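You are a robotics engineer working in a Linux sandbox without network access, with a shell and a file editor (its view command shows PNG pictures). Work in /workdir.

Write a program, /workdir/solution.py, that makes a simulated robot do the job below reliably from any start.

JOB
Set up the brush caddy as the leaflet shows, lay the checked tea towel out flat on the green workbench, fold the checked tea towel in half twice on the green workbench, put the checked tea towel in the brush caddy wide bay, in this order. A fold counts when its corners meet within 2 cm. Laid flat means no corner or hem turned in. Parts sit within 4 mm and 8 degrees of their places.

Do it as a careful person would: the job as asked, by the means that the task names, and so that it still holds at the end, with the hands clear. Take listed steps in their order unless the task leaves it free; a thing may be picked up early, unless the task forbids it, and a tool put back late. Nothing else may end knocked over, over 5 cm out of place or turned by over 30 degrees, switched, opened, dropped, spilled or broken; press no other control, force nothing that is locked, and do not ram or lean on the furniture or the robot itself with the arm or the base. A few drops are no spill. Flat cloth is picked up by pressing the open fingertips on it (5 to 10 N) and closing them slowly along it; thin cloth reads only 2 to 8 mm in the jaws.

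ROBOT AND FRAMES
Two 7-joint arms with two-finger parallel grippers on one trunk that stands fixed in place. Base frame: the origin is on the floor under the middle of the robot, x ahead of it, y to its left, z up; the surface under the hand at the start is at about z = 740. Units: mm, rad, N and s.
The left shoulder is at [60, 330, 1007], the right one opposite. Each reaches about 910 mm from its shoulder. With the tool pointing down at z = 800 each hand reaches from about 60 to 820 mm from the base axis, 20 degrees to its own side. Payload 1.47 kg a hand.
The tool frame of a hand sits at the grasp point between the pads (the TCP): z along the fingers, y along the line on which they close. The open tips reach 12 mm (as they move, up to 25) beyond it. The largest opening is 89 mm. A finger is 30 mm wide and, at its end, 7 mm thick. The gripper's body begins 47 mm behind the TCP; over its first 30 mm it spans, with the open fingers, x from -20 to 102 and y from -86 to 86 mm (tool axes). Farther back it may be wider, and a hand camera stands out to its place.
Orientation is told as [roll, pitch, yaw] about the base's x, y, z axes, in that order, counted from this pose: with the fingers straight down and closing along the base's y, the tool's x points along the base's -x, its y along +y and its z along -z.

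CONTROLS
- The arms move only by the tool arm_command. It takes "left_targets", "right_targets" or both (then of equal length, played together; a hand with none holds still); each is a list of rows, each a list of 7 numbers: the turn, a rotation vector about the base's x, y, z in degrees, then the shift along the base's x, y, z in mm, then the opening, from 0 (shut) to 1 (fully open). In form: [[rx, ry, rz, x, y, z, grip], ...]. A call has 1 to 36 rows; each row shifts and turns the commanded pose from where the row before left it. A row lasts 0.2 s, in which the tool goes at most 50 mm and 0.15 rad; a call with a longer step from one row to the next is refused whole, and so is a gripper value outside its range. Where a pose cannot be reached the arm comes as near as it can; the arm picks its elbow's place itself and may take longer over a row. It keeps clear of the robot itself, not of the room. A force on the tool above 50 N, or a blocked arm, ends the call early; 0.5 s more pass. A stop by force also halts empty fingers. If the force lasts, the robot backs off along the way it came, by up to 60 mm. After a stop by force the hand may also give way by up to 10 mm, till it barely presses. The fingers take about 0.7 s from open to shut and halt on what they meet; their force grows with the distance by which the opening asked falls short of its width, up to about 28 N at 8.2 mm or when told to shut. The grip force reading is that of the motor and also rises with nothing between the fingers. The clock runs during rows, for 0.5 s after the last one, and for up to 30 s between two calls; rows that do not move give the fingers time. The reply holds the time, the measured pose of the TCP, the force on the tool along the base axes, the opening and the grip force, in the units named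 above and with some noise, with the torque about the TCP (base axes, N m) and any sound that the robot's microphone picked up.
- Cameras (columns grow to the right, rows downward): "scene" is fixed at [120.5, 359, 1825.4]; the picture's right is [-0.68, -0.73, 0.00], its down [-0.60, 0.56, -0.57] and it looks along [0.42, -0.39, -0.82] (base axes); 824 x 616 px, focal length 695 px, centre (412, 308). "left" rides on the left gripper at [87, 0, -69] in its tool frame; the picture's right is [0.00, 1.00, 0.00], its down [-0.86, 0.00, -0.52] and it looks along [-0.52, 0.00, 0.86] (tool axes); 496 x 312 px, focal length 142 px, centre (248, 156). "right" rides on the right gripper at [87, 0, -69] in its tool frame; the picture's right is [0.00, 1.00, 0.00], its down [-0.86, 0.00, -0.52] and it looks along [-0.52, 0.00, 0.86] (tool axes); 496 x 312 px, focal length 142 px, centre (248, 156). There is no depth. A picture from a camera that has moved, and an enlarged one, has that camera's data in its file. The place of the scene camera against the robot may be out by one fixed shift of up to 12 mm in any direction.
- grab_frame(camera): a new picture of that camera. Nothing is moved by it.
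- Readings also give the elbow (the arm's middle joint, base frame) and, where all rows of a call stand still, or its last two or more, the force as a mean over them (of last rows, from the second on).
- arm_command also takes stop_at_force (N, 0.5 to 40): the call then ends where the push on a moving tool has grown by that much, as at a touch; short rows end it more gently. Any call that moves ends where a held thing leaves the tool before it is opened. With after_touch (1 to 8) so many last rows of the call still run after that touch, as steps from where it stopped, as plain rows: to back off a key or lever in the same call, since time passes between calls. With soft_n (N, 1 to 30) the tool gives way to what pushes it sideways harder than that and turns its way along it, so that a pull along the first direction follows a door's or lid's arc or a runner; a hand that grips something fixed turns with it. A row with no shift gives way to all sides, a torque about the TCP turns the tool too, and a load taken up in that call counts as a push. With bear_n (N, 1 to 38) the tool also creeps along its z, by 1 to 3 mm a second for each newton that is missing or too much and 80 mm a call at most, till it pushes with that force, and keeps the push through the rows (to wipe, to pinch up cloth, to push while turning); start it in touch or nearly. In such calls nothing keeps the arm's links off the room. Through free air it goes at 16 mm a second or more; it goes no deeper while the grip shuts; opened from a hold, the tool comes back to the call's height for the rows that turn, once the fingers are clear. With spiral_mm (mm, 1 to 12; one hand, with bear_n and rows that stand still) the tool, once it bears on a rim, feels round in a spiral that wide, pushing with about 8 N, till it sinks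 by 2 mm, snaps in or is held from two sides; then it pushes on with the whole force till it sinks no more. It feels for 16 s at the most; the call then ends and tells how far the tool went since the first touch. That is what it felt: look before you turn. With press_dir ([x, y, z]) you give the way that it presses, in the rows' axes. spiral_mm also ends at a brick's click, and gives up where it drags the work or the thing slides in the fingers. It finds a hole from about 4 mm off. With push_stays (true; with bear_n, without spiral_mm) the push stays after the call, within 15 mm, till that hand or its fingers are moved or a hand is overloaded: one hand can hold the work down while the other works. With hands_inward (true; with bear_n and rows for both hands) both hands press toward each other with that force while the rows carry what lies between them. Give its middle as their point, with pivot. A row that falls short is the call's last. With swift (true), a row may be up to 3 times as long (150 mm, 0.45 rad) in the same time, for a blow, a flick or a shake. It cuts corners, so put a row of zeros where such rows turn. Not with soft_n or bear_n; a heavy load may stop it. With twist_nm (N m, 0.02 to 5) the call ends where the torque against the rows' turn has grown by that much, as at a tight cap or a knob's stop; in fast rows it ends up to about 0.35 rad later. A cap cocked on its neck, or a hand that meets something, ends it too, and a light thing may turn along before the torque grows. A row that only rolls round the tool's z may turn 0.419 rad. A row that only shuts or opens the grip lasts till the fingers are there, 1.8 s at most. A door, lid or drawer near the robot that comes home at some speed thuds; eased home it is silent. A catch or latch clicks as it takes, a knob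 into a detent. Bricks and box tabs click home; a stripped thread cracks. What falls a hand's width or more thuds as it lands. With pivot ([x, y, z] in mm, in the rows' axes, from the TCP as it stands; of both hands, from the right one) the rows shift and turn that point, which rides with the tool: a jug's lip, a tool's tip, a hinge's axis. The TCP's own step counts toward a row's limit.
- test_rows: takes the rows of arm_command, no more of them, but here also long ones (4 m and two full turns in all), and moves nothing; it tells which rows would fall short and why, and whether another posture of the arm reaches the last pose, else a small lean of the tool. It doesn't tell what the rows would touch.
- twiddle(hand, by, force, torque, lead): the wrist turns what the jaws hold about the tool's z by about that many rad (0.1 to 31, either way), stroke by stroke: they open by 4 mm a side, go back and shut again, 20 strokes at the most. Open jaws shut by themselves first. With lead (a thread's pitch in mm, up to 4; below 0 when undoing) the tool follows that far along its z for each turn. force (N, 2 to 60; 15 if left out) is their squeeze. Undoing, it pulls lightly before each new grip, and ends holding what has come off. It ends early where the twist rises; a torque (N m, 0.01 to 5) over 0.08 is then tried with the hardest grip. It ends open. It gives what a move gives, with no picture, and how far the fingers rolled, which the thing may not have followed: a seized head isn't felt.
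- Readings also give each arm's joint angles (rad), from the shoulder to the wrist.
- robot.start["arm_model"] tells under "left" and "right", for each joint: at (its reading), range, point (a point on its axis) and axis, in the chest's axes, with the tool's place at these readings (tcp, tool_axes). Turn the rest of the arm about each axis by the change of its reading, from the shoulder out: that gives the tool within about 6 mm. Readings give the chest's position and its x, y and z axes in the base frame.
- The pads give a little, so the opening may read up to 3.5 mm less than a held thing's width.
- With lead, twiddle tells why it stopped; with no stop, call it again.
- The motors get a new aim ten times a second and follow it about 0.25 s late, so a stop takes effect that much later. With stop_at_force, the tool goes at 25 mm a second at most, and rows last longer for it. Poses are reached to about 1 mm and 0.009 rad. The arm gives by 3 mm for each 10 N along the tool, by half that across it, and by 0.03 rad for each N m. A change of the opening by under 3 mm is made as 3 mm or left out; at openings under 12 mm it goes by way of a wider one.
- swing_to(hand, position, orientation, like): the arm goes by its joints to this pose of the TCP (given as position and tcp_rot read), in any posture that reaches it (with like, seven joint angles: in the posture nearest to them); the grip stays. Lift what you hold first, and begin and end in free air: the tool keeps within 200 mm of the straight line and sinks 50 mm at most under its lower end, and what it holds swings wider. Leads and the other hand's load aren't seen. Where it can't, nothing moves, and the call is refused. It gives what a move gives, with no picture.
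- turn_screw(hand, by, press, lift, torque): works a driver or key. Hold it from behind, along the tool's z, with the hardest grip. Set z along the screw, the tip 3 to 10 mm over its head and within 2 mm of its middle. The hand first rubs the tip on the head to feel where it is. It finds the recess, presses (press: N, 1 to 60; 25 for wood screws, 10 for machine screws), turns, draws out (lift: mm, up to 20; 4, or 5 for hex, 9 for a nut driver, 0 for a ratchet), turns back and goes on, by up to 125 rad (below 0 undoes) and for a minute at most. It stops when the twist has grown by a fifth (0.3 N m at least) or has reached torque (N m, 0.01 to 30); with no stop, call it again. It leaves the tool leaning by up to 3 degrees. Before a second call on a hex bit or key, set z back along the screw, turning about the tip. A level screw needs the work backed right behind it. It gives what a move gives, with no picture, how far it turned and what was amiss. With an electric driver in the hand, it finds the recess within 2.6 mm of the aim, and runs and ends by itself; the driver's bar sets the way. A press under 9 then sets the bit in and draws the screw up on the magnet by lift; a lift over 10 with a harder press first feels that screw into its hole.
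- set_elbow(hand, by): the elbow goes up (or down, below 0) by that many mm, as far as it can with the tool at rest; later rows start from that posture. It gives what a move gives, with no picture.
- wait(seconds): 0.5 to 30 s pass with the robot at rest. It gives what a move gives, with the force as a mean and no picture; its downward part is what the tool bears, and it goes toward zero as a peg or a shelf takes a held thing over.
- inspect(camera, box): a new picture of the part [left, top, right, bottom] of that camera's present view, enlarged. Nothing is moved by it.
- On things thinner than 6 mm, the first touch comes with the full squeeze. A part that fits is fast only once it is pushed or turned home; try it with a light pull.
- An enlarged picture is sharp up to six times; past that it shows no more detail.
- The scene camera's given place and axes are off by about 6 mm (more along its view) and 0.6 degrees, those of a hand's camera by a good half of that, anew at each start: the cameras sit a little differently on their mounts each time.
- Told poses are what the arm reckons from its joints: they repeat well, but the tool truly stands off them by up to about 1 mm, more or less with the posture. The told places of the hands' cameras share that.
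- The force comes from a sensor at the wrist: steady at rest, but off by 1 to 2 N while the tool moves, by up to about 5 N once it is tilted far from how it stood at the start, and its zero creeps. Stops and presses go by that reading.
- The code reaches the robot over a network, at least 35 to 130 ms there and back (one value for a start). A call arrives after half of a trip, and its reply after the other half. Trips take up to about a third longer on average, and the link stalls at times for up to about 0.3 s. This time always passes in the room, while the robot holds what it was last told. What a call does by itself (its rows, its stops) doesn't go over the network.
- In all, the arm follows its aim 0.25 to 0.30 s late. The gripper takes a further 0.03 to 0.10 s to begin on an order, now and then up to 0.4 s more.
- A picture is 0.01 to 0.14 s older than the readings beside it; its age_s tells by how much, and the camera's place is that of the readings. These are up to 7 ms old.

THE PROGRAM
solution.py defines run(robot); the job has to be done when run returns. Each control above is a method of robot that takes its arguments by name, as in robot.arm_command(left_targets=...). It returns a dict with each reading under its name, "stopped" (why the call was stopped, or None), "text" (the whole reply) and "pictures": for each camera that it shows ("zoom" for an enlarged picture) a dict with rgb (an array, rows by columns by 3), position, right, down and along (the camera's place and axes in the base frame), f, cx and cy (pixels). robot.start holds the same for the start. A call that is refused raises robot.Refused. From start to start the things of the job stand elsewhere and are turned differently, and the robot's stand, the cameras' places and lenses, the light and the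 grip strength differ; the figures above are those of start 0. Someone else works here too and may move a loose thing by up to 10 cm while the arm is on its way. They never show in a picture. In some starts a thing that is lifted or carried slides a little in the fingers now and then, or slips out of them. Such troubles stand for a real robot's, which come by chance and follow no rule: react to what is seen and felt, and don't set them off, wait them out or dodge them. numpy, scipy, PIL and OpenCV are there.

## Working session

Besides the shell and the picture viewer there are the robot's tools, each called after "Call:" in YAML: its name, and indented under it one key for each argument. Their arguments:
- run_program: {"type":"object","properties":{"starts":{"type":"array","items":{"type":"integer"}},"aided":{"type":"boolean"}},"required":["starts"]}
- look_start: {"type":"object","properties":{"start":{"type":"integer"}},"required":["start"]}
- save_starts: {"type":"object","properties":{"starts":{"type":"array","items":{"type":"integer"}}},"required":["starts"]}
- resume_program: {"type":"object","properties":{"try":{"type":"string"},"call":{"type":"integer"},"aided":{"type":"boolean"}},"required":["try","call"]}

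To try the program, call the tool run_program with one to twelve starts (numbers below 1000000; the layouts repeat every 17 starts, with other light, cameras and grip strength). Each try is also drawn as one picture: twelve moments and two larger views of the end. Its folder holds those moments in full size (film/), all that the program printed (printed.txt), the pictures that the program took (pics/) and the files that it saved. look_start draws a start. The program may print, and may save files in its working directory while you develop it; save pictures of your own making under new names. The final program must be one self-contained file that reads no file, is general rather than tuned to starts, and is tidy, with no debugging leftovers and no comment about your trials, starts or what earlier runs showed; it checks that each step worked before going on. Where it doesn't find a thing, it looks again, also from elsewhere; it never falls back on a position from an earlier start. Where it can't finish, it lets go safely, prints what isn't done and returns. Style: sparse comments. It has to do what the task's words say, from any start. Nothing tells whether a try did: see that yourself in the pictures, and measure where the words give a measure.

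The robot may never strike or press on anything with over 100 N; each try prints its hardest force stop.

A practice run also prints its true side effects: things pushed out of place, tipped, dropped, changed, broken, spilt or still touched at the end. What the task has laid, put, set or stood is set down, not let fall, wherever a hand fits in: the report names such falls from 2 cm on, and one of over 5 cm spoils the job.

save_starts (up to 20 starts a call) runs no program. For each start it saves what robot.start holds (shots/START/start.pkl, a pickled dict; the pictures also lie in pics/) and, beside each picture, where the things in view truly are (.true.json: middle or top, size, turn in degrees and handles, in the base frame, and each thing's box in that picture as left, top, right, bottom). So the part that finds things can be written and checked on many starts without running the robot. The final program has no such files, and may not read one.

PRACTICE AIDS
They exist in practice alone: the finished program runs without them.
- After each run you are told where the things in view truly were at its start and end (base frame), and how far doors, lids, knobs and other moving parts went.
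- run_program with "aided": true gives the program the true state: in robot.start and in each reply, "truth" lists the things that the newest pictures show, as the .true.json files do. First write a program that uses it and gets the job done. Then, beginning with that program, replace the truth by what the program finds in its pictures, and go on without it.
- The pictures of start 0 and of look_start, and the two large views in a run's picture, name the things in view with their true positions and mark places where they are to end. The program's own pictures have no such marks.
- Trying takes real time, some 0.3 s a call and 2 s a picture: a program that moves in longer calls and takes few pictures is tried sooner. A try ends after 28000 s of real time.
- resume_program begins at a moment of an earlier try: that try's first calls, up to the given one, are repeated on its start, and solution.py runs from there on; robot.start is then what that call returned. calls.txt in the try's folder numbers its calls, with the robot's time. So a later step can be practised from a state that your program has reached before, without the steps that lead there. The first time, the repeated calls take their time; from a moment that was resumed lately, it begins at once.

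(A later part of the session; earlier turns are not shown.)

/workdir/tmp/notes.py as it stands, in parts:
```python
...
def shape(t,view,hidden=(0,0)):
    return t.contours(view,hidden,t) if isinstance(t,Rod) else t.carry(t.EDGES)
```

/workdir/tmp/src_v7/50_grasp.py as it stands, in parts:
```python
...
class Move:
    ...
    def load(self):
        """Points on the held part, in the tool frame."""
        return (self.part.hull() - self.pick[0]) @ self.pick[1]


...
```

```bash
cd /workdir; cat src/60_towel_seen.py src/01_dev.py; diff tmp/src_v6/70_towel.py src/70_towel.py | head -150
```

```text
# ---------------------------------------------------------------- seeing the towel

WIDTH, LENGTH = 300.0, 312.0


class Plan:
    """Pictures laid out on a level plane at 1 mm a pixel; rows run along -x and columns along -y."""

    def __init__(self, views, low, high, z):
        self.origin = np.array(high, float)
        rows, cols = np.ceil(self.origin - low).astype(int)
        self.xy = self.origin - np.stack(np.mgrid[:rows, :cols], -1)
        points = np.concatenate([self.xy, np.full((rows, cols, 1), z)], -1)
        total, weight = np.zeros((rows, cols, 3), np.float32), np.zeros((rows, cols), np.float32)
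        for view in views:
            uv = view.project(points).astype(np.float32)
            border = np.minimum(uv, np.float32([view.width - 1, view.height - 1]) - uv).min(-1)
            w = np.clip(border / 10, 0, 1)
            total += w[..., None] * cv2.remap(view.rgb, uv[..., 0], uv[..., 1], cv2.INTER_LINEAR)
            weight += w
        self.seen = weight > 0.05
        self.rgb = total / np.maximum(weight, 1e-3)[..., None]

    def sample(self, image, xy):
        index = self.origin - np.asarray(xy, float)
        return ndimage.map_coordinates(image, [index[..., 0], index[..., 1]], order=1, mode="nearest")


def disc(radius):
    return cv2.getStructuringElement(cv2.MORPH_ELLIPSE, (2 * radius + 1,) * 2)


def fit_line(points):
    centre = points.mean(0)
    _, s, vt = np.linalg.svd(points - centre, full_matrices=False)
    along = vt[0] * np.sign(vt[0] @ (points[-1] - points[0]))
    return centre, along, s[1] / np.sqrt(len(points))


def crossing(p, u, q, v):
    return p + u * np.linalg.solve(np.array([u, -v]).T, q - p)[0]


class Corner:
    def __init__(self, tip, hems, score):
        self.tip, self.hems, self.score = tip, hems, score
        self.inward = unit(hems[0] + hems[1])


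class Cloth:
    """The towel as seen from above: its outline and the corners that lie free."""

    def __init__(self, plan, allowed):
        self.plan = plan
        green, self.blue = chroma(cv2.GaussianBlur(plan.rgb, (0, 0), 0.8))
        allowed = allowed & plan.seen
        bench = allowed & (green > 0.6 * np.percentile(green[allowed], 70))
        level, cast = np.median(green[bench]), np.median(self.blue[bench])
        self.grey = np.log(cv2.GaussianBlur(plan.rgb[..., 0], (0, 0), 0.8) + 6)
        checks = self.blue - ndimage.median_filter(self.blue[::4, ::4], 9).repeat(4, 0).repeat(4, 1)[
            :green.shape[0], :green.shape[1]] > 0.22
        mask = allowed & (green < 0.42 * level) & (self.blue > cast - 0.75)
        mask = cv2.morphologyEx(np.uint8(mask), cv2.MORPH_OPEN, disc(2))
        labels, n = ndimage.label(cv2.morphologyEx(mask, cv2.MORPH_CLOSE, disc(2)))
        votes = np.bincount(labels[checks & (ndimage.binary_erosion(mask, iterations=3))], minlength=n + 1)
        votes[0] = 0
        self.found = votes.max() > 150
        if not self.found:
            return
        self.mask = ndimage.binary_fill_holes(labels == votes.argmax())
        self.share = self.mask.sum() / WIDTH / LENGTH
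        self.centre = plan.xy[self.mask].mean(0)
        self.outline = self.trace()
        self.corners = self.find_corners()

    def trace(self):
        """The outline, anticlockwise, a point each millimetre."""
        contour = max(cv2.findContours(np.uint8(self.mask), cv2.RETR_EXTERNAL, cv2.CHAIN_APPROX_NONE)[0], key=len)
        points = ndimage.gaussian_filter1d(self.plan.origin - contour[:, 0, ::-1], 1.5, axis=0, mode="wrap")
        if cv2.contourArea(np.float32(points), True) < 0:
            points = points[::-1]
        points = np.vstack([points, points[:1]])
        run = np.r_[0, np.cumsum(np.linalg.norm(np.diff(points, axis=0), axis=1))]
        steps = np.arange(0, run[-1], 1.0)
        return np.stack([np.interp(steps, run, points[:, 0]), np.interp(steps, run, points[:, 1])], 1)

    def weave(self, tip, hems, size=30):
        """How well the checks near a corner run along its two hems, from -1 to 1."""
        a, b = np.mgrid[3:size + 3, 3:size + 3]
        patch = self.plan.sample(self.grey, tip + a[..., None] * hems[0] + b[..., None] * hems[1])
        slope = np.gradient(patch, axis=0) + 1j * np.gradient(patch, axis=1)
        return float(np.real(slope ** 4 / (np.abs(slope) ** 2 + 1e-9)).sum() / (np.abs(slope) ** 2).sum())

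    def find_corners(self):
        line, n = self.outline, len(self.outline)
        before, after = line - np.roll(line, 12, 0), np.roll(line, -12, 0) - line
        bend = np.degrees(np.arctan2(before[:, 0] * after[:, 1] - before[:, 1] * after[:, 0], (before * after).sum(1)))
        corners = []
        for i in np.flatnonzero((bend > 50) & (bend == ndimage.maximum_filter1d(bend, 25, mode="wrap"))):
            (p, u, e0), (q, v, e1) = (fit_line(line[(i + s * np.arange(4, 30)) % n]) for s in (1, -1))
            angle = np.degrees(np.arccos(u @ v))
            if not 45 < angle < 130:
                continue
            tip = crossing(p, u, q, v)
            score = self.weave(tip, (u, v)) - abs(angle - 90) / 70 - 0.2 * (e0 + e1) - max(0, norm(tip - line[i]) - 3) / 12
            corners.append(Corner(tip if norm(tip - line[i]) < 6 else line[i], (u, v), score))
        return sorted(corners, key=lambda c: -c.score)

    def corner_near(self, xy, within):
        near = [c for c in self.corners if norm(c.tip - xy) < within]
        return max(near, key=lambda c: c.score - norm(c.tip - xy) / (2 * within)) if near else None

    def point(self, way):
        """The tip that lies farthest that way, and the direction from it into the cloth."""
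        tip = self.outline[np.argmax(self.outline @ way)]
        corner = self.corner_near(tip, 12)
        if corner and corner.score > -0.4:
            return corner.tip, corner.inward
        return tip, unit(self.plan.xy[self.mask & (np.linalg.norm(self.plan.xy - tip, axis=-1) < 45)].mean(0) - tip)

    def ends(self):
        """Two ends that lie far apart, true corners if there are such; the left one first."""
        far = self.farthest_from(self.farthest_from(self.centre))
        ends = [c for c in self.corners if c.score > -0.6]
        for way in np.outer([1, -1], unit(far - self.farthest_from(far))):
            tip, inward = self.point(way)
            ends.append(Corner(tip, [inward] * 2, -0.7))
        pair = max(((a, b) for a in ends for b in ends), key=lambda p: norm(p[0].tip - p[1].tip) + 40 * (p[0].score + p[1].score))
        return sorted(pair, key=lambda c: c.tip[0] / 3 - c.tip[1])

    def box(self):
        """The middle, the long direction (to the left), the length and the width of the rectangle round it."""
        centre, size, angle = cv2.minAreaRect(np.float32(self.outline))
        along = direction(angle + 90 * (size[1] > size[0]))
        return np.array(centre), along * np.sign(along[1]), max(size), min(size)

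    def quad(self):
        """The four lines that fit the outline, as their crossings: far left, near left, near right, far right."""
        n = len(self.outline)
        ends = [np.argmax(self.outline @ direction(heading(self.box()[1]) % 90 // 45 * -90 + heading(self.box()[1]) % 90 + a))
                for a in (45, 135, 225, 315)]
        sides = []
        for a, b in zip(ends, np.roll(ends, -1)):
            length = max((b - a) % n, 10)
            sides.append(fit_line(self.outline[(a + np.arange(length // 10, length - length // 10)) % n])[:2])
        return np.array([crossing(*sides[k - 1], *sides[k]) if abs(sides[k - 1][1] @ sides[k][1]) < 0.9 else self.outline[ends[k]]
                         for k in range(4)])

    @property
    def axes(self):
        """The directions of the weave: the one that is nearest to ahead, and the one to its left."""
        slope = (np.gradient(self.grey, axis=0) + 1j * np.gradient(self.grey, axis=1))[ndimage.binary_erosion(self.mask, iterations=4)]
        ahead = direction(np.degrees(np.angle((slope ** 4 / (np.abs(slope) ** 2 + 1e-9)).sum())) / 4)
        return ahead, perp(ahead)

    def four(self):
        """The likeliest corners of a towel that lies open: far left, near left, near right, far right."""
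        corners = []
        for angle in heading(self.axes[0]) + np.array([45, 135, 225, 315]):
            way = direction(angle)
            tip, inward = self.point(way)
            near = [c for c in self.corners if c.score > -0.5 and (tip - c.tip) @ way < 35 and c.inward @ way < -0.5
                    and unit(c.tip - self.centre) @ way > 0.9]
            corners.append(near[0] if near else Corner(tip, [inward] * 2, -1.0))
        return corners

    def frame(self):
        """The corners of the rectangle round it that runs along the weave, in the same order."""
        axes = np.array(self.axes)
        (near, right), (far, left) = np.percentile(self.outline @ axes.T, [1, 99], axis=0)
        return np.array([[far, left], [near, left], [near, right], [far, right]]) @ axes

    def bow(self, a, b):
        """How far the outline strays from the straight line, on its way anticlockwise from one corner to another."""
        n = len(self.outline)
        first, last = (np.argmin(np.linalg.norm(self.outline - corner.tip, axis=1)) for corner in (a, b))
        points = self.outline[(first + np.arange((last - first) % n + 1)) % n]
        return np.abs((points - a.tip) @ perp(unit(b.tip - a.tip))).max()

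    def flaws(self):
        """How far each of the four corners, with its hems, is from lying flat; up to 1 is good."""
        corners = self.four()
        bows = [self.bow(corners[k - 1], corners[k]) / 7.5 for k in range(4)]
        return np.array([max(1 - 3 * (corner.score + 0.05), bows[k], bows[k - 3]) for k, corner in enumerate(corners)])

    def cleanest_hem(self, ahead):
        """The two corners of a hem that lies free, best one across from what is amiss; ahead favours the far one."""
        amiss, hems = unit(self.frame().mean(0) - self.centre), []
        for a in self.corners:
            for b in self.corners:
                along = unit(b.tip - a.tip)
                if (min(a.score, b.score) > -0.35 and 255 < norm(b.tip - a.tip) < 335 and self.bow(a, b) < 35
                        and a.hems[0] @ along > 0.85 and b.hems[1] @ along < -0.85):
                    hems.append((a.score + b.score - self.bow(a, b) / 50 + 0.25 * perp(along) @ amiss + ahead * along[1], a, b))
        return max(hems, key=lambda hem: hem[0])[1:] if hems else None

    def farthest_from(self, xy):
        return self.outline[np.argmax(np.linalg.norm(self.outline - xy, axis=1))]



import time, pickle, json  # DEV
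T0 = time.time()  # DEV
LOG = open("log.txt", "a")  # DEV
TRUTH = {}  # DEV
COUNT = [0]  # DEV
def log(*a):  # DEV
    print(*[np.round(x, 1).tolist() if isinstance(x, np.ndarray) else (round(float(x), 2) if isinstance(x, (float, np.floating)) else x) for x in a], file=LOG, flush=True)  # DEV
def log_reply(r, rows, options):  # DEV
    extra = [l for l in r["text"].split("\n") if not l.startswith(("left_", "right_", "chest", "clock", "head")) and "joints allow" not in l]  # DEV
    for h in rows:  # DEV
        s = h.side  # DEV
        log("   .", r["clock"], "rt%d" % (time.time() - T0), s[0], len(rows[h]), r[s + "_position"], "y%.0f l%.0f j3 %.1f" % (split_pose(h.R)[1], np.degrees(norm(split_pose(h.R)[0])), h.q[2]), "F", r[s + "_wrist_force"], "g", r[s + "_opening"], r[s + "_grip_force"], options or "", " | ".join(extra)[:300])  # DEV
def note_truth(reply, data, camera, rig):  # DEV
    COUNT[0] += 1  # DEV
    if "truth" in reply:  # DEV
        TRUTH["all"] = reply["truth"]  # DEV
        for t in reply["truth"]: TRUTH[t["name"]] = t  # DEV
    with open("views.pkl", "ab") as f:  # DEV
        pickle.dump(dict(n=COUNT[0], camera=camera, data={k: v for k, v in data.items() if k != "rgb"}, truth=reply.get("truth"), clock=rig.reply["clock"], tag=TRUTH.get("tag"), mount=rig.hands[camera].lens.error.copy() if camera in rig.hands else None, state={k: v for k, v in rig.reply.items() if k.startswith(("left_", "right_"))}), f)  # DEV
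def true_towel():  # DEV
    t = TRUTH.get("checked tea towel")  # DEV
    if t is None: return None, 0  # DEV
    C = np.array(t["own_corners"])  # DEV
    log("TOWEL", C.astype(int).tolist(), t["lies_open"], t["top_z"], np.linalg.norm(C - np.roll(C, -1, 0), axis=1).round())  # DEV
    return C, t["lies_open"]  # DEV
def draw_cloth(cl, C=None, label="", marks=()):  # DEV
    im = np.uint8(cl.plan.rgb[..., ::-1]).copy(); px = lambda xy: tuple(int(round(a)) for a in (cl.plan.origin - xy[:2])[::-1])  # DEV
    if cl.found:  # DEV
        for p in cl.outline[::4]: cv2.circle(im, px(p), 0, (0, 0, 0), 1)  # DEV
        for c in cl.corners:  # DEV
            for h in c.hems: cv2.line(im, px(c.tip), px(c.tip + h * 28), (0, 255, 0) if c.score > -0.3 else (0, 128, 255), 1)  # DEV
            cv2.putText(im, "%.1f" % c.score, px(c.tip - c.inward * 22 + [-5, 15]), 0, 0.6, (0, 255, 255), 2)  # DEV
    if C is not None:  # DEV
        for k, c in enumerate(C): cv2.circle(im, px(c), 4, (0, 0, 255), 1); cv2.putText(im, str(k), px(c + [0, -5, 0]), 0, 0.6, (0, 0, 255), 2)  # DEV
    for m in marks: cv2.drawMarker(im, px(m), (255, 0, 255), 0, 14, 2)  # DEV
    cv2.putText(im, label, (5, im.shape[0] - 8), 0, 0.7, (0, 255, 255), 2)  # DEV
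    return im  # DEV
SHOTS = [0]  # DEV
def note_cloth(cl, label=""):  # DEV
    C, o = true_towel(); SHOTS[0] += 1  # DEV
    cv2.imwrite("plan%02d.png" % SHOTS[0], np.uint8(cl.plan.rgb[..., ::-1])); json.dump(dict(origin=cl.plan.origin.tolist(), truth=TRUTH.get("checked tea towel"), label=TRUTH.get("label", "")), open("plan%02d.json" % SHOTS[0], "w"))  # DEV
    cv2.imwrite("top%02d.png" % SHOTS[0], draw_cloth(cl, C, "%s %.2f %s" % (TRUTH.get("label", ""), o, label + (" a%.2f" % cl.share if cl.found else ""))))  # DEV
def true_miss(thing):  # DEV
    same = [t for t in TRUTH.get("all") or [] if t["name"].replace(" stencil", "").replace("caddy handle", "handle") == thing.name]  # DEV
    c = thing.centre + (45 * UP if thing.name == "handle" else 0)  # DEV
    if not same: return "?"  # DEV
    t = min(same, key=lambda t: norm(c - t["centre"]))  # DEV
    return "miss %s tilt %s yaw %s" % (np.round(c - t["centre"], 1).tolist(), t.get("tilt"), t.get("yaw"))  # DEV
def note(**k):  # DEV
    with open("notes.pkl", "ab") as f: pickle.dump(dict(n=COUNT[0], **{a: (b.__dict__ if hasattr(b, "__dict__") else b) for a, b in k.items()}), f)  # DEV
def which():  # DEV
    import os  # DEV
    return int(os.getcwd().split("start")[-1])  # DEV
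def save_state(scene, room):  # DEV
    d = dict(lens={s: h.lens.__dict__ for s, h in scene.rig.hands.items()}, front=scene.front, left_edge=scene.left_edge, moved=room.moved, things={n: getattr(scene, n) and getattr(scene, n).__dict__ for n in ("caddy", "board", "leaflet")}, calls=None)  # DEV
    pickle.dump(d, open("/workdir/tmp/state_%d.pkl" % which(), "wb")); log("SAVED at clock", scene.rig.reply["clock"])  # DEV
def load_state(robot):  # DEV
    d = pickle.load(open("/workdir/tmp/state_%d.pkl" % which(), "rb")); rig = Rig(robot); scene = Scene(rig); room = Room(scene)  # DEV
    for s, h in rig.hands.items(): h.lens.__dict__.update(d["lens"][s])  # DEV
    scene.front, scene.left_edge, room.moved, scene.calibrated, scene.surveys = d["front"], d["left_edge"], d["moved"], set(rig.hands.values()), 1  # DEV
    for n, kind in (("caddy", Caddy), ("board", Board), ("leaflet", Leaflet)):  # DEV
        t = d["things"][n]; setattr(scene, n, t and kind(*t["xy"], t["yaw"], t["rise"]))  # DEV
    return rig, scene, room  # DEV
def mark(name):  # DEV
    log("MARK", name); TRUTH["label"] = name  # DEV
def spy(T, label, p=None, half=150):  # DEV
    if "scene" not in TRUTH: TRUTH["scene"] = T.rig.picture("scene")  # DEV
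    u = np.clip(TRUTH["scene"].project(np.array(T.right.p + [0, 60, -100] if p is None else p, float)), [half, half * .75], [824 - half, 616 - half * .75]); T.rig.picture("scene", [u[0] - half, u[1] - half * .75, u[0] + half, u[1] + half * .75])  # DEV
    t = TRUTH.get("checked tea towel")  # DEV
    if t is None: return  # DEV
    C = np.array(t["own_corners"]); log("SPY", label, COUNT[0], C.astype(int).tolist(), t["lies_open"], np.linalg.norm(C[:, None] - C, axis=-1)[np.triu_indices(4, 1)].round().astype(int).tolist(), T.left.opening, T.right.opening)  # DEV
109,111c109,110
<         """Pinches a ridge that runs along one hem of a corner."""
<         xy = tip + 24 * along + 22 * across
<         self.pinch(hand, xy, facing(hand, xy, heading(along)), along, 38)
---
>         """Pinches a ridge that runs along the hem that leads from a corner to the other hand."""
>         self.pinch(hand, tip + 24 * along + 22 * across, heading(along) + 180 * (hand is self.left), along, 38)
113,114c112,113
<     def pinch_layers(self, hand, xy, R, least, most):
<         """Pinches again and again until the jaws read what two layers do."""
---
>     def pinch_layers(self, hand, xy, R, least):
>         """Raises a ridge in all layers, then eases off before closing on it, so that its two sides stay equal."""
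116,117c115,116
<         self.hover(hand, p[:2], R, 50)
<         for opening, force in ((50, 9), (50, 9), (56, 11), (50, 9), (62, 11)):
---
>         self.hover(hand, p[:2], R, 43)
>         for opening in (43, 47, 51):
120,121c119,122
<             self.gather(hand, force)
<             if least < hand.opening < most:
---
>             hand.play([hand.row()] * 2 + hand.grip_rows(opening - 27, 5) + [hand.row()], bear_n=9, press_dir=DOWN)
>             hand.play([hand.row(5 * UP)] + hand.grip_rows(0, 2) + [hand.row()] * 2)
>             log("PINCH", hand.side, hand.tip, hand.yaw, np.degrees(norm(split_pose(hand.R)[0])), hand.opening, hand.read("grip_force"))  # DEV
>             if hand.opening > least:
123,124c124,125
<             hand.shift(-10 * UP)
<             hand.play([hand.row()] + hand.grip_rows(opening, opening // 9) + [hand.row()], bear_n=force, press_dir=DOWN)
---
>             hand.shift(-8 * UP, stop_at_force=2.5)
>             hand.play([hand.row()] + hand.grip_rows(opening, 6) + [hand.row()], bear_n=9, press_dir=DOWN)
126c127
<         raise Failed("the fingers do not get both layers")
---
>         raise Failed("the fingers do not get the layers")
176c177
<     def draw_on(self, grips, span, height, ahead, aside=-18):
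---
>     def draw_on(self, grips, span, height, stops, aside=-18):
179,183c180,187
<         for stops, speed in ((((edge + 60, height, 20), (edge, height, 25), (edge, 60, 25)), 30),
<                              (((edge + 70, 34, 15), (ahead - 12, 18, 5), (ahead, 9, 5)), 25)):
<             self.rig.together(*[self.pair(grips, span, *stop, aside) for stop in stops], speed=speed)
<             spy(self, "drawn")  # DEV
<             self.check_hold(self.left, self.right)
---
>         down = [self.pair(grips, span, *stop, aside) for stop in ((edge + 60, height, 30), (edge, height, 42), (edge, 60, 42))]
>         try:
>             self.rig.together(*down, speed=30)
>         except Failed:
>             self.right.swing(self.right.p, self.right.R, -0.4)
>             self.rig.together(*down[1:], speed=30)
>         self.rig.together(*[self.pair(grips, span, *stop, aside) for stop in ((edge + 70, stops[0][1] + 12, 20), *stops)], speed=25)
>         self.check_hold(self.left, self.right)
189a194,195
>             tips = [p + TIP * R[:, 2] - at(xy, 0) for (p, R), (xy, _) in zip(poses, track)]
>             poses = [(p + at(R @ track[0][1].T @ tips[0] - tip, 0), leant) for (p, leant), tip, (_, R) in zip(poses, tips, track)]
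199,204c205,212
<     def turn_round(self, centre, angle):
<         """Turns the cloth by about a quarter, with two fingertips, and brings its middle to the middle of the site."""
<         goal, tracks = self.home + [155, -155], {}
<         for hand, side, yaw in ((self.left, 1, 135), (self.right, -1, 225)):
<             tracks[hand] = [(centre + s * (goal - centre) + side * 110 * direction(107 + angle * (s - 0.5)), tool(yaw + angle * (s - 0.5)))
<                             for s in np.linspace(0, 1, 23)]
---
>     def turn_round(self, cloth, angle, goal):
>         """Turns the cloth by up to about a quarter, with two fingertips, and brings its middle to the goal."""
>         inside, tracks = ndimage.distance_transform_edt(cloth.mask), {}
>         first = max(107 - angle / 2 - np.array([0, 9, 18, 27]),
>                     key=lambda a: min(25, *cloth.plan.sample(inside, cloth.centre + np.outer([110, -110], direction(a)))))
>         for hand, radius, yaw in ((self.left, 110, 28), (self.right, -110, 118)):
>             tracks[hand] = [(cloth.centre + s * (goal - cloth.centre) + radius * direction(first + s * angle),
>                              tool(first + s * angle + yaw)) for s in np.linspace(0, 1, 23)]
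```

```bash
cd /workdir; cat hist.py; python3 hist.py 087 | cut -c1-420
```

```text
import sys,glob,re
for d in sorted(glob.glob('runs/'+sys.argv[1]+'_*'),key=lambda d:int(d.split('start')[1])):
    out=[];n=0
    for l in open(d+'/log.txt'):
        w=l.split()
        if not w: continue
        if w[0]=='TOWEL': pass
        if w[0]=='MARK': out.append(w[1])
        elif w[0]=='FOUR': out.append('%s/%.1f'%(w[1],max(map(float,re.findall(r'[-\d.]+',l[l.index('['):l.index(']')])))))
        elif w[0]=='SAY': out.append('\n     '+' '.join(w[1:]).replace(', ',',')+'\n   ' if w[1].startswith(('fold','spin','stow')) else '')
        elif w[0]=='TROUBLE': out.append('!'+' '.join(w[1:]))
        elif w[0]=='SPAN': out.append('s%d'%float(w[1]))
        elif w[0]=='CENTRE': out.append(l.strip())
    print(d.split('start')[1]+':',re.sub(r'\n   \s*(fold1|spin|fold2|restore|stow)?[^\n\[]*\n','\n',' '.join(out)) if 0 else ' '.join(out))
1: CENTRE yellow brush [-2.7, 1.4, 0.0] 0.18/4.9 draw 0.21/4.1 tri s401 open s227 0.75/4.3 far 0.76/3.8 turn 0.76/3.8 turn 0.73/3.8 rehang s235 0.86/1.6 far 0.91/1.9 near 0.97/1.7 far 0.99/0.7  fold1 s272 
     fold1 303 163 0.51 [295,299,7,15,294,297] [8,18,5,1]
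    spin 
     spin 305 161 0.52 [294,299,7,13,294,298] [8,17,6,1]
    fold2 
     fold2 167 165 0.27 [65,81,77,21,20,9] [1,15,6,1]
    restore  stow 
     stowed 0.25 [37,21,10,22,30,12] [9,27,16,15]
   
2: 0.2/3.8 draw 0.25/3.8 tri s388 open s216 0.66/6.7 turn 0.7/8.3 turn 0.71/8.2 turn 0.71/8.3 draw 0.73/8.1 turn 0.73/8.4 turn 0.73/8.7 turn 0.73/8.7 draw 0.73/6.9 turn 0.73/8.3 turn 0.73/8.7 turn 0.73/8.5 draw 0.65/4.4 turn 0.65/5.8 turn 0.65/5.9 turn 0.65/5.8 draw 0.64/4.2 turn 0.64/4.9 turn 0.64/5.0
4: 0.17/3.8 draw 0.19/3.9 draw 0.25/3.8 tri s395 open s234 0.73/5.6 turn 0.77/3.8 draw 0.78/3.8 turn 0.76/3.9 turn 0.76/3.8 turn 0.76/3.8 draw 0.79/5.4 turn 0.76/4.4 turn 0.76/3.8 turn 0.75/3.8 draw 0.74/4.9 turn 0.74/4.3 turn 0.73/3.8 turn 0.73/3.8 draw 0.73/4.5 turn 0.72/3.8 draw 0.73/4.1 turn 0.71/3.8 draw 0.71/5.2
5: CENTRE yellow brush [-2.0, -1.2, 0.0] 0.19/5.6 draw 0.26/3.8 draw 0.4/3.8 tri s412 open s265 0.88/3.8 far 0.9/3.8 near 0.99/1.4 far !the towel is out of reach 0.99/1.3 turn 0.91/2.4 turn 0.85/2.8 turn 0.79/3.6 draw 0.77/3.9 turn 0.77/4.1 rehang s254 0.78/3.8 far 0.84/2.1 near 0.99/0.4  fold1 s288 
     fold1 321 150 0.51 [5,321,318,317,314,7] [1,3,7,1]
    spin 
     spin 323 150 0.51 [4,322,319,318,315,8] [1,2,8,1]
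    fold2 
     fold2 321 190 0.47 [150,298,303,312,318,9] [2,1,21,14]
    restore  stow 
     stowed 0.25 [126,84,54,191,139,70] [21,24,55,9]
   
7: CENTRE red brush [-4.9, 0.6, 0.0] 0.18/4.6 draw 0.26/6.8 tri s352 open s207 0.76/3.8 far 0.88/4.1 near 0.94/3.8 turn 0.93/3.8 turn 0.84/3.8 rehang s233 0.88/1.5 far 0.92/3.8 near 0.95/2.7 far 0.97/0.7 near 0.99/0.6  fold1 s263 
     fold1 299 161 0.51 [296,299,4,7,293,296] [3,8,2,1]
    spin 
     spin 299 159 0.52 [295,299,3,7,293,297] [3,8,2,1]
    fold2 
     fold2 163 152 0.26 [11,5,4,9,11,5] [1,11,3,2]
    restore  stow 
     stowed 0.22 [20,7,22,16,6,18] [9,15,9,10]
   
8: !the handle does not go in CENTRE blue brush [-0.9, 3.4, 0.0] 0.21/8.8 draw 0.24/6.2 tri s335 open s252 0.88/3.8 far 0.91/1.1 near 1.0/0.7  fold1 s289 
     fold1 320 152 0.52 [3,317,317,315,315,3] [1,3,8,6]
    spin 
     spin 321 151 0.51 [5,317,316,315,314,2] [1,3,8,6]
    fold2 
     fold2 320 190 0.45 [148,281,279,308,307,5] [5,2,22,24]
    0.45/3.8 pull 0.29/6.1 tri s263 0.76/3.8 far 0.77/3.8 turn 0.78/3.8 turn 0.75/4.3 turn 0.74/4.1 draw 0.69/4.7 turn 0.69/3.7 rehang s235 0.87/1.7
9: CENTRE blue brush [0.5, -2.4, 0.0] 0.21/3.8 draw 0.28/3.8 draw 0.4/3.9 tri s412 open s258 0.43/3.8 draw 0.44/6.1 tri s342 open s212 0.53/7.7 draw 0.54/8.1 tri s395 open s228 0.53/9.8 draw 0.53/9.4 tri s393 open s232 0.64/9.3 turn 0.65/4.3 turn 0.66/4.8
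10: !the handle does not go in !the handle does not go in !the handle does not go in !the handle does not go in !the handle does not go in !the handle does not go in !the handle does not go in !the handle does not go in !no yellow tube is in sight and in reach 0.22/8.9 draw 0.32/4.7 draw 0.44/7.0 tri s406 open s263 0.88/1.5 far 0.93/1.7 near 0.99/0.7  fold1 s289 
     fold1 321 150 0.51 [60,324,316,319,322,60] [2,1,2,4]
    spin 
     spin 324 148 0.5 [63,326,316,318,318,53] [1,1,1,10]
    fold2 
     fold2 324 79 0.25 [20,310,306,311,308,32] [15,4,3,6]
    0.25/3.8 pull 0.42/4.4 tri s399 open s254 0.42/4.5 draw 0.45/5.1 tri s385 open s235 0.41/4.4 draw 0.42/5.5
11: 0.21/9.1 draw 0.22/5.5 draw 0.38/14.8 tri s409 open s255 0.83/1.9 far 0.9/1.3 near 1.0/0.7  fold1 s285 
     fold1 322 152 0.52 [4,322,316,318,312,7] [1,2,5,1]
    spin 
     spin 323 150 0.51 [6,322,317,317,311,6] [1,2,5,1]
    fold2 
     fold2 330 91 0.27 [5,319,312,314,307,13] [11,12,21,21]
    0.27/3.8 pull 0.22/5.7 tri s278 0.21/3.8 draw 0.23/3.8 tri s283 0.25/5.1 draw 0.25/4.1 draw 0.46/3.8
12: CENTRE yellow brush [-1.6, 3.2, 0.0] CENTRE red brush [-1.9, 1.2, 0.0] 0.19/4.7 draw 0.31/3.8 tri s385 open s254 0.82/3.8 far 0.93/1.5 near 0.98/0.7  fold1 s267 
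     fold1 320 150 0.51 [10,321,317,314,310,4] [1,1,2,1]
    spin 
     spin 320 150 0.51 [10,321,317,314,310,4] [1,1,2,1]
    fold2 
     fold2 168 154 0.27 [11,11,4,6,8,8] [7,7,3,6]
    0.26/1.4 pull 0.34/5.5 draw 0.35/5.5 draw 0.4/3.8 draw 0.4/5.6 tri s267 0.41/3.8 draw 0.39/7.5 tri s299 !the towel slipped out 0.21/5.3 draw 0.29/6.1 draw 0.34/8.9
13: CENTRE red brush [-1.3, -2.4, 0.0] 0.19/4.8 draw 0.22/5.3 draw 0.33/3.8 tri s379 open s256 0.69/3.8 turn 0.67/1.8 turn 0.7/3.0 rehang s263 0.79/3.1 far 0.8/4.3 turn 0.71/3.8 turn 0.77/1.6 rehang s256 0.8/2.4 far !the towel is out of reach 0.8/2.4 turn 0.76/3.8 draw 0.74/3.8 turn 0.72/3.5 rehang s267 0.74/2.4
16: CENTRE blue brush [1.9, -1.8, 0.0] CENTRE red brush [-3.3, -0.7, 0.0] 0.19/3.8 draw 0.22/4.0 tri s310 open s215 0.64/5.0 draw 0.64/4.5 tri s330 open s223 0.64/6.2 draw 0.63/5.1 tri s347 open s232 0.64/7.4 draw 0.64/7.1 tri s341 open s234 0.62/5.3 draw 0.59/6.1 draw 0.68/5.6 tri s406 open s234 0.6/7.0
```

```bash
cd /workdir; diff tmp/src_v6/75_spread.py src/75_spread.py | grep '^<' | head -120; ls runs | tail -12; ls runs/087* | head -20
```

```text
< WIDTH, LENGTH = 300.0, 312.0
< 
< 
<             corner = cloth.corner_near(tip, 5)
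<             hems = corner.hems if corner and corner.score > -0.4 else [direction(heading(inward) + a) for a in (45, -45)]
<             self.pinch_hem(right, tip, *sorted(hems, key=lambda hem: -hem[1]))
<         self.draw_on((tool(90), tool(90)), span, 325, min(287, self.back - 55 - self.home[0]))
<         self.release(right, left, smooth=True)
<         self.park_left()
<     def iron(self, cloth):
<         """Pushes the near corners over the bench's edge and draws them back with the fingertips low over them,
<         so that the edge opens what is tucked under."""
<         frame, tracks = cloth.frame(), {}
<         for hand, corner, side in ((self.left, frame[1], 1), (self.right, frame[2], -1)):
<             near = cloth.outline[cloth.outline[:, 0] < corner[0] + 70]
<             y = side * np.max(side * near[:, 1], initial=side * corner[1] - 80) - 21 * side
<             fold = cloth.outline[np.abs(cloth.outline[:, 1] - y) < 7, 0].min()
<             depth = np.clip(fold - corner[0], 20, 60) + 22
<             out = np.linspace(fold + depth, self.scene.front + 7, 12)
<             back = np.linspace(out[-1], out[-1] + 2 * depth - 15, 12)
<             tracks[hand] = [(np.array([x, y]), tool(180, 7)) for x in np.r_[out, [out[-1]] * 3, back]]
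<             log("IRON", hand.side, fold, y, depth)  # DEV
<         self.rub(tracks, 35)
< 
<     def brush(self, fold, goal):
<         """Glides a fingertip outward just over the cloth, which opens what is folded on top."""
<         hand, out = self.right, unit(goal - fold)
<         start, end = fold - (norm(goal - fold) + 24) * out, goal + 4 * out
<         yaw = facing(hand, start, heading(out) + 90)
<         R = self.stance(hand, [start, end], [yaw, yaw + 180], 0)
<         self.hover(hand, start, R, 0)
<         self.touch(hand, start, R, 25)
<         hand.shift(2.5 * UP)
<         hand.move(at(end, hand.p[2]), speed=8)
<         hand.shift(-6 * UP, stop_at_force=2.5)
<         hand.play(self.withdrawal(hand))
< 
<     def tidy(self, cloth, done):
<         """The next small repair on a towel that lies nearly open; returns its name, or None if none is left."""
<         frame, corners = cloth.frame(), cloth.four()
<         gaps = [norm(cloth.nearest_to(xy) - xy) for xy in frame]
<         bad = [corner.score < -0.3 and gap > 7 for corner, gap in zip(corners, gaps)]
<         log("GAPS", np.array(gaps), bad)  # DEV
<         last = done[-1] if done else "iron"
<         if len(done) > 9 or done.count("failed") > 1:
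<             return None
<         if last in ("iron", "turn") and (last == "iron" or cloth.area < 0.85 * WIDTH * LENGTH):
<             mark("far")  # DEV
<             self.smooth_hem(cloth, True)
<             return "far"
<         if any(bad) and "brush" not in done:
<             mark("brush")  # DEV
<             for xy in frame[bad]:
<                 self.brush(cloth.nearest_to(xy), xy)
<             return "brush"
<         if not any(bad) and "near" not in done[-2:]:
<             mark("near")  # DEV
<             self.smooth_hem(cloth, False)
<             return "near"
<         if (bad[1] or bad[2]) and "iron" not in done[-2:] or "turn" in done[-2:] and "iron" not in done[-2:]:
<             mark("iron")  # DEV
<             self.iron(cloth)
<             return "iron"
<         mark("turn")  # DEV
<         self.turn_round(cloth.centre, (90 if bad[0] or bad[1] else -90) - heading(cloth.axes[0]))
<         return "turn"
< 
<     def spread(self):
<         """Returns the towel as seen lying flat."""
<         drawn, done = False, []
<         for _ in range(40):
<             if self.rig.reply["clock"] > TRUTH.get("until", 1e9): break  # DEV
<             share = cloth.area / WIDTH / LENGTH
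<                 if share > 0.65 or done[-1:] == ["iron"]:
<                     scores = [corner.score for corner in cloth.four()]
<                     log("FOUR", share, np.array(scores), done)  # DEV
<                     if share >= 0.965 and min(scores) > -0.05 or share > 0.945 and min(scores) > -0.2 and len(done) >= 2:
<                         return cloth
<                     done.append(self.tidy(cloth, done))
<                     if done[-1]:
<                         continue
<                 done, ends = [], cloth.ends()
<                 log("ENDS", *[v for c in ends for v in (c.tip, c.score)])  # DEV
<                 if not drawn or not self.in_left_reach(ends[0].tip):
<                     mark("draw")  # DEV
<                     drawn = self.draw_out(ends)
<                     continue
<                 drawn = False
<                 mark("tri")  # DEV
<                 self.unfurl(ends)
087_start1
087_start10
087_start11
087_start12
087_start13
087_start16
087_start2
087_start4
087_start5
087_start7
087_start8
087_start9
runs/087_start1:
calls.txt
film
film.png
log.txt
notes.pkl
pics
plan01.json
plan01.png
plan02.json
plan02.png
plan03.json
plan03.png
plan04.json
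plan04.png
plan05.json
plan05.png
plan06.json
plan06.png
plan07.json
```

```bash
cd /workdir; grep -n -B7 -A2 "stretched" runs/087_start11/log.txt | cut -c1-420 | head -60; echo; grep -c stretched runs/087_*/log.txt
```

```text
591-RUB left [9, 6, 6, 3, 0, 0, 0, 0, 0, 0, 0, 0, 0, 0, 0, 0, 0, 0, 0, 0, 3, 3, 6]
592-CARRY 850.0 100.0
593-   . 764.5 rt1262 r 6 [323.4, -506.2, 865.8] y180 l0 j3 0.3 F [0.2, 0.5, 0.9] g 0.0 19.7  
594-   . 765.4 rt1265 r 1 [324.0, -508.0, 865.8] y-180 l0 j3 0.3 F [-0.1, 0.3, 0.8] g 0.0 19.9  
595-   . 766.5 rt1268 r 2 [325.0, -507.1, 791.4] y180 l0 j3 0.4 F [0.1, 0.1, 0.9] g 0.0 19.7  
596-   . 768.5 rt1275 r 2 [324.8, -507.3, 767.1] y180 l0 j3 0.4 F [-0.4, 0.6, 2.7] g 0.0 20.2 {'stop_at_force': 2.5} stopped in row 2 (right hand): the force on the tool changed by as much as was asked; the commanded pose now lies on the row's line, as far along as the tool got
597-RUB right [0, 0, 0, 0, 0, 0, 0, 0, 0, 0, 0, 0, 0, 0, 0, 0, 0, 0, 0, 0, 0, 0, 0]
598:   . 770.3 rt1283 l 24 [420.3, -314.6, 767.0] y103 l3 j3 0.3 F [1.2, 0.3, 4.4] g 0.0 20.1 {'bear_n': 4, 'press_dir': [0, 0, -1]} left hand out of reach, approached as far as the arm can: row 5 (row 5: the arm is stretched; short by 3.0 mm and 0.087 rad)
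599:   . 770.3 rt1283 r 24 [365.3, -515.4, 766.8] y-164 l0 j3 0.4 F [-1.4, 0.8, 4.4] g 0.0 19.3 {'bear_n': 4, 'press_dir': [0, 0, -1]} left hand out of reach, approached as far as the arm can: row 5 (row 5: the arm is stretched; short by 3.0 mm and 0.087 rad)
600-   . 771.6 rt1287 l 3 [418.3, -312.0, 861.3] y102 l6 j3 0.1 F [-0.2, 1.3, -0.5] g 0.0 20.1  
601-   . 771.6 rt1287 r 3 [365.2, -515.6, 866.0] y-164 l0 j3 0.4 F [0.0, 0.6, 0.8] g 0.0 20.6  
--
753-RUB left [9, 9, 6, 3, 3, 0, 0, 0, 0, 0, 0, 0, 0, 0, 0, 0]
754-CARRY 850.0 100.0
755-   . 985.8 rt2009 r 15 [568.3, -538.4, 865.8] y81 l0 j3 0.3 F [0.5, 0.9, 1.3] g 0.0 23.0  
756-   . 986.6 rt2012 r 1 [567.0, -537.8, 865.0] y81 l0 j3 0.3 F [0.2, 0.5, 0.9] g 0.0 22.5  
757-   . 987.8 rt2017 r 2 [567.1, -538.1, 801.6] y81 l0 j3 0.3 F [0.3, 1.2, 1.1] g 0.0 23.0  
758-   . 990.2 rt2024 r 2 [568.0, -538.0, 768.4] y81 l0 j3 0.2 F [0.3, 0.7, 2.4] g 0.0 22.0 {'stop_at_force': 2.5} stopped in row 2 (right hand): the force on the tool changed by as much as was asked; the commanded pose now lies on the row's line, as far along as the tool got
759-RUB right [0, 0, 0, 0, 0, 0, 0, 0, 0, 0, 0, 0, 0, 0, 0, 0]
760:   . 991.7 rt2030 l 17 [529.6, -245.9, 767.1] y110 l4 j3 0.3 F [1.2, 1.1, 4.3] g 0.0 20.8 {'bear_n': 4, 'press_dir': [0, 0, -1]} left hand out of reach, approached as far as the arm can: row 4 (row 4: the arm is stretched; short by 3.0 mm and 0.017 rad)
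761:   . 991.7 rt2030 r 17 [533.0, -556.0, 767.2] y82 l0 j3 0.2 F [0.8, 1.6, 2.9] g 0.0 23.2 {'bear_n': 4, 'press_dir': [0, 0, -1]} left hand out of reach, approached as far as the arm can: row 4 (row 4: the arm is stretched; short by 3.0 mm and 0.017 rad)
762-   . 993.1 rt2035 l 3 [526.8, -243.0, 864.5] y110 l7 j3 0.1 F [-0.1, 0.8, 0.9] g 0.0 21.1  
763-   . 993.1 rt2035 r 3 [532.3, -555.9, 866.8] y82 l0 j3 0.3 F [0.5, 0.6, 1.3] g 0.0 23.4  

runs/087_start1/log.txt:2
runs/087_start10/log.txt:6
runs/087_start11/log.txt:4
runs/087_start12/log.txt:2
runs/087_start13/log.txt:4
runs/087_start16/log.txt:8
runs/087_start2/log.txt:28
runs/087_start4/log.txt:24
runs/087_start5/log.txt:6
runs/087_start7/log.txt:0
runs/087_start8/log.txt:10
runs/087_start9/log.txt:10
```

```bash
cd /workdir; grep -h -A3 "MARK spin" runs/079_start7/log.txt runs/079_start12/log.txt | cut -c1-300 | head; grep -h "^RUB" runs/079_start7/log.txt | tail -4; grep -h "^RUB" runs/087_start11/log.txt runs/087_start12/log.txt| tail -24; sed -n 185,210p tmp/src_v6/70_towel.py
```

```text
RUB left [0, 0, 0, 0, 0, 0, 0, 0, 0, 0, 0, 0, 0, 0, 0, 0, 0, 0, 0, 0, 0, 3, 6]
RUB right [0, 0, 0, 0, 0, 0, 0, 0, 0, 0, 0, 0, 0, 0, 0, 0, 0, 0, 0, 0, 0, 0, 0]
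RUB left [7, 7, 7, 7, 7, 7, 7, 7, 7, 7, 7, 7, 7, 7, 7, 7, 7, 7, 7, 7, 7, 7, 7, 7, 7, 7, 7]
RUB right [7, 7, 7, 7, 7, 7, 7, 7, 9, 9, 12, 12, 12, 12, 12, 12, 12, 9, 9, 7, 7, 7, 7, 7, 7, 7, 7]
RUB right [0, 0, 0, 0, 0, 0, 0, 0, 0, 0, 0, 0, 0, 0, 0, 0]
RUB left [0, 0, 0, 0, 0, 0, 0, 0, 0, 0, 0, 0, 0, 0, 0, 0]
RUB right [0, 0, 0, 0, 0, 0, 0, 0, 0, 0, 0, 0, 0, 0, 0, 0]
RUB left [9, 6, 6, 3, 0, 0, 0, 0, 0, 0, 0, 0, 0, 0, 0, 0, 0, 0, 0, 0, 3, 3, 6]
RUB right [0, 0, 0, 0, 0, 0, 0, 0, 0, 0, 0, 0, 0, 0, 0, 0, 0, 0, 0, 0, 0, 0, 0]
RUB left [9, 9, 6, 3, 3, 0, 0, 0, 0, 0, 0, 0, 0, 0, 0, 0]
RUB right [0, 0, 0, 0, 0, 0, 0, 0, 0, 0, 0, 0, 0, 0, 0, 0]
RUB right [0, 0, 0, 0, 0, 0, 0, 0, 0, 0, 0, 0, 0, 0, 0, 0]
RUB left [0, 0, 0, 0, 0, 0, 0, 0, 0, 0, 0, 0, 0, 0, 0, 0]
RUB right [0, 0, 0, 0, 0, 0, 0, 0, 0, 0, 0, 0, 0, 0, 0, 0]
RUB left [0, 0, 0, 0, 0, 0, 0, 0, 0, 0, 0, 0, 0, 0, 0, 0]
RUB right [0, 0, 0, 0, 0, 0, 0, 0, 0, 0, 0, 0, 0, 0, 0, 0]
RUB left [3, 0, 0, 0, 0, 0, 0, 0, 0, 0, 0, 0, 0, 0, 0, 0, 0, 0, 0, 0, 3, 3, 6]
RUB right [0, 0, 0, 0, 0, 0, 0, 0, 0, 0, 0, 0, 0, 0, 0, 0, 0, 0, 0, 0, 0, 0, 0]
RUB right [0, 0, 0, 0, 0, 0, 0, 0, 0, 0, 0, 0, 0, 0, 0, 0]
RUB right [0, 0, 0, 0, 0, 0, 0, 0, 0, 0, 0, 0, 0, 0, 0, 0]
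RUB left [0, 0, 0, 0, 0, 0, 0, 0, 0, 0, 0, 0, 0, 0, 0, 0]
RUB right [0, 0, 0, 0, 0, 0, 0, 0, 0, 0, 0, 0, 0, 0, 0, 0]
RUB left [18, 14, 12, 12, 9, 6, 6, 3, 0, 0, 0, 0, 0, 0, 0, 0]
RUB right [0, 0, 0, 0, 0, 0, 0, 0, 0, 0, 0, 0, 0, 0, 0, 0]
RUB right [0, 0, 0, 0, 0, 0, 0, 0, 0, 0, 0, 0, 0, 0, 0, 0]
RUB left [0, 0, 0, 0, 0, 0, 0, 0, 0, 0, 0, 0, 0, 0, 0, 0]
RUB right [0, 0, 0, 0, 0, 0, 0, 0, 0, 0, 0, 0, 0, 0, 0, 0]
    def rub(self, tracks, height=25):
        """Presses shut fingertips on the cloth and takes it along tracks, each a list of (place, orientation)."""
        rows = {}
        for hand, track in tracks.items():
            poses = [standing(hand, xy, R) for xy, R in track]
            self.hover(hand, poses[0][0][:2], poses[0][1], 0)
            self.touch(hand, poses[0][0][:2], poses[0][1], height)
            log("RUB", hand.side, [int(np.degrees(norm(split_pose(R)[0]))) for _, R in poses])  # DEV
            steps = [(b[0] - a[0], np.degrees(rotvec(b[1] @ a[1].T))) for a, b in zip(poses, poses[1:])]
            rows[hand] = [hand.row()] + [hand.row(shift, spin * min(1, 8 / (norm(spin) + 1e-9))) for shift, spin in steps] + [hand.row()]
        self.rig.play(rows, bear_n=4, press_dir=DOWN)
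        self.rig.play({hand: self.withdrawal(hand) for hand in tracks})
        self.park_left()

    def turn_round(self, centre, angle):
        """Turns the cloth by about a quarter, with two fingertips, and brings its middle to the middle of the site."""
        goal, tracks = self.home + [155, -155], {}
        for hand, side, yaw in ((self.left, 1, 135), (self.right, -1, 225)):
            tracks[hand] = [(centre + s * (goal - centre) + side * 110 * direction(107 + angle * (s - 0.5)), tool(yaw + angle * (s - 0.5)))
                            for s in np.linspace(0, 1, 23)]
        self.rub(tracks)

    def let_go(self):
        """Sets down whatever is held, on the bench."""
        holding = [hand for hand in (self.left, self.right) if hand.grip == 0 and hand.opening > 0.5]
        for hand in (self.left, self.right):grep: runs/079_start12/log.txt: No such file or directory
```

```bash
cd /workdir; cat seq.py; python3 seq.py 087 "9:1-12 16:1-12" 330
```

```text
import sys,glob,cv2,numpy as np
"""seq.py run 'start:from-to ...' size"""
rows=[]; S=int(sys.argv[3]) if len(sys.argv)>3 else 330
for spec in sys.argv[2].split():
    s,r=spec.split(':'); a,b=map(int,r.split('-')); ims=[]
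    for k in range(a,b+1):
        im=cv2.imread(f'runs/{sys.argv[1]}_start{s}/top{k:02d}.png')
        if im is None: continue
        im=im[-450:,:450]; c=np.zeros((450,450,3),np.uint8); c[-im.shape[0]:,:im.shape[1]]=im; ims.append(cv2.resize(c,(S,S),interpolation=cv2.INTER_AREA))
    if not ims: continue
    cv2.putText(ims[0],s+':'+str(a),(2,16),0,.6,(255,255,255),2); rows.append(ims)
N=max(map(len,rows))
cv2.imwrite('tmp/m.png',np.vstack([np.hstack(r+[r[0]*0]*(N-len(r))) for r in rows]))
```

View /workdir/tmp/m.png

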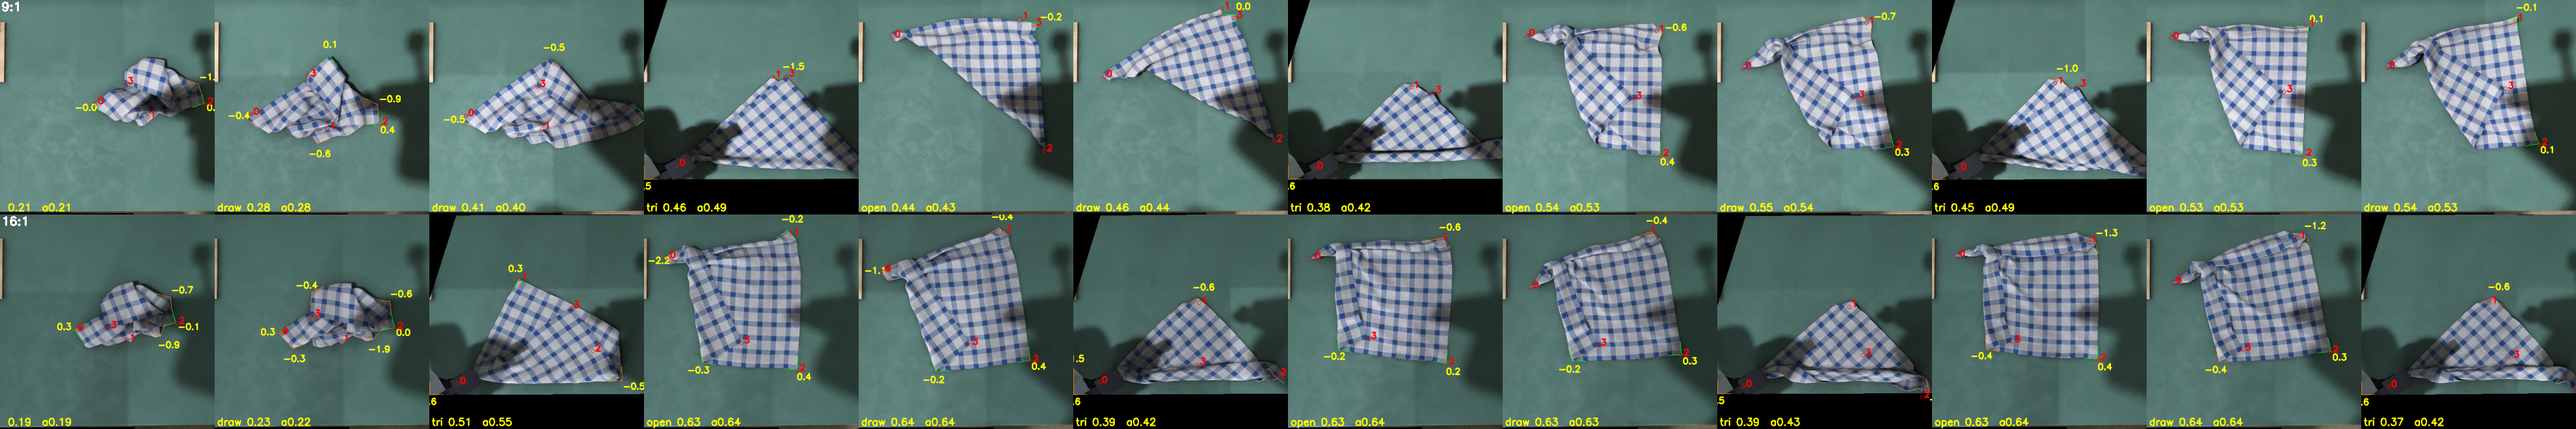

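```bash
cd /workdir; for s in 1 2 4 5 7 8 9 10 11 12 13 16; do echo -n "$s: "; grep -E "^(PINCH|MARK|FOUR)" runs/087_start$s/log.txt | grep -B1 -A1 "MARK open" | grep -v -e MARK -e '^--' | awk '{ if ($1=="PINCH") printf "jaw %s ", $(NF-1); else printf "-> %s | ", $2}'; echo; done; python3 - <<'E'
import cv2,numpy as np,glob,json
ims=[]
for s in [1,2,4,5,7,8,9,10,11,12,13,16]:
    fs=sorted(glob.glob(f'runs/087_start{s}/plan*.json'))
    k=[i for i,f in enumerate(fs) if json.load(open(f))['label']=='tri'][0]
    for j in (k,k+1):
        im=cv2.imread(fs[j].replace('plan','top').replace('.json','.png')); im=im[-450:,:450]; c=np.zeros((450,450,3),np.uint8); c[-im.shape[0]:,:im.shape[1]]=im
        c=cv2.resize(c,(330,330),interpolation=cv2.INTER_AREA); cv2.putText(c,str(s),(2,18),0,.7,(255,255,255),2); ims.append(c)
cv2.imwrite('tmp/m.png',np.vstack([np.hstack(ims[i:i+6]) for i in range(0,24,6)]))
E
```

```text
1: jaw 7.2 -> 0.75 | 
2: jaw 2.4 -> 0.66 | 
4: jaw 2.4 -> 0.73 | 
5: jaw 2.4 -> 0.88 | 
7: jaw 2.5 -> 0.76 | 
8: jaw 2.4 -> 0.88 | 
9: jaw 4.8 -> 0.43 | jaw 2.4 -> 0.53 | jaw 2.4 -> 0.53 | jaw 2.9 -> 0.64 | 
10: jaw 6.7 -> 0.88 | jaw 5.1 -> 0.42 | jaw 2.9 -> 0.41 | 
11: jaw 2.2 -> 0.83 | 
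12: jaw 6.7 -> 0.82 | 
13: jaw 6.0 -> 0.69 | 
16: jaw 2.6 -> 0.64 | jaw 2.6 -> 0.64 | jaw 2.9 -> 0.64 | jaw 8.3 -> 0.62 | jaw 8.3 -> 0.6 | 
```

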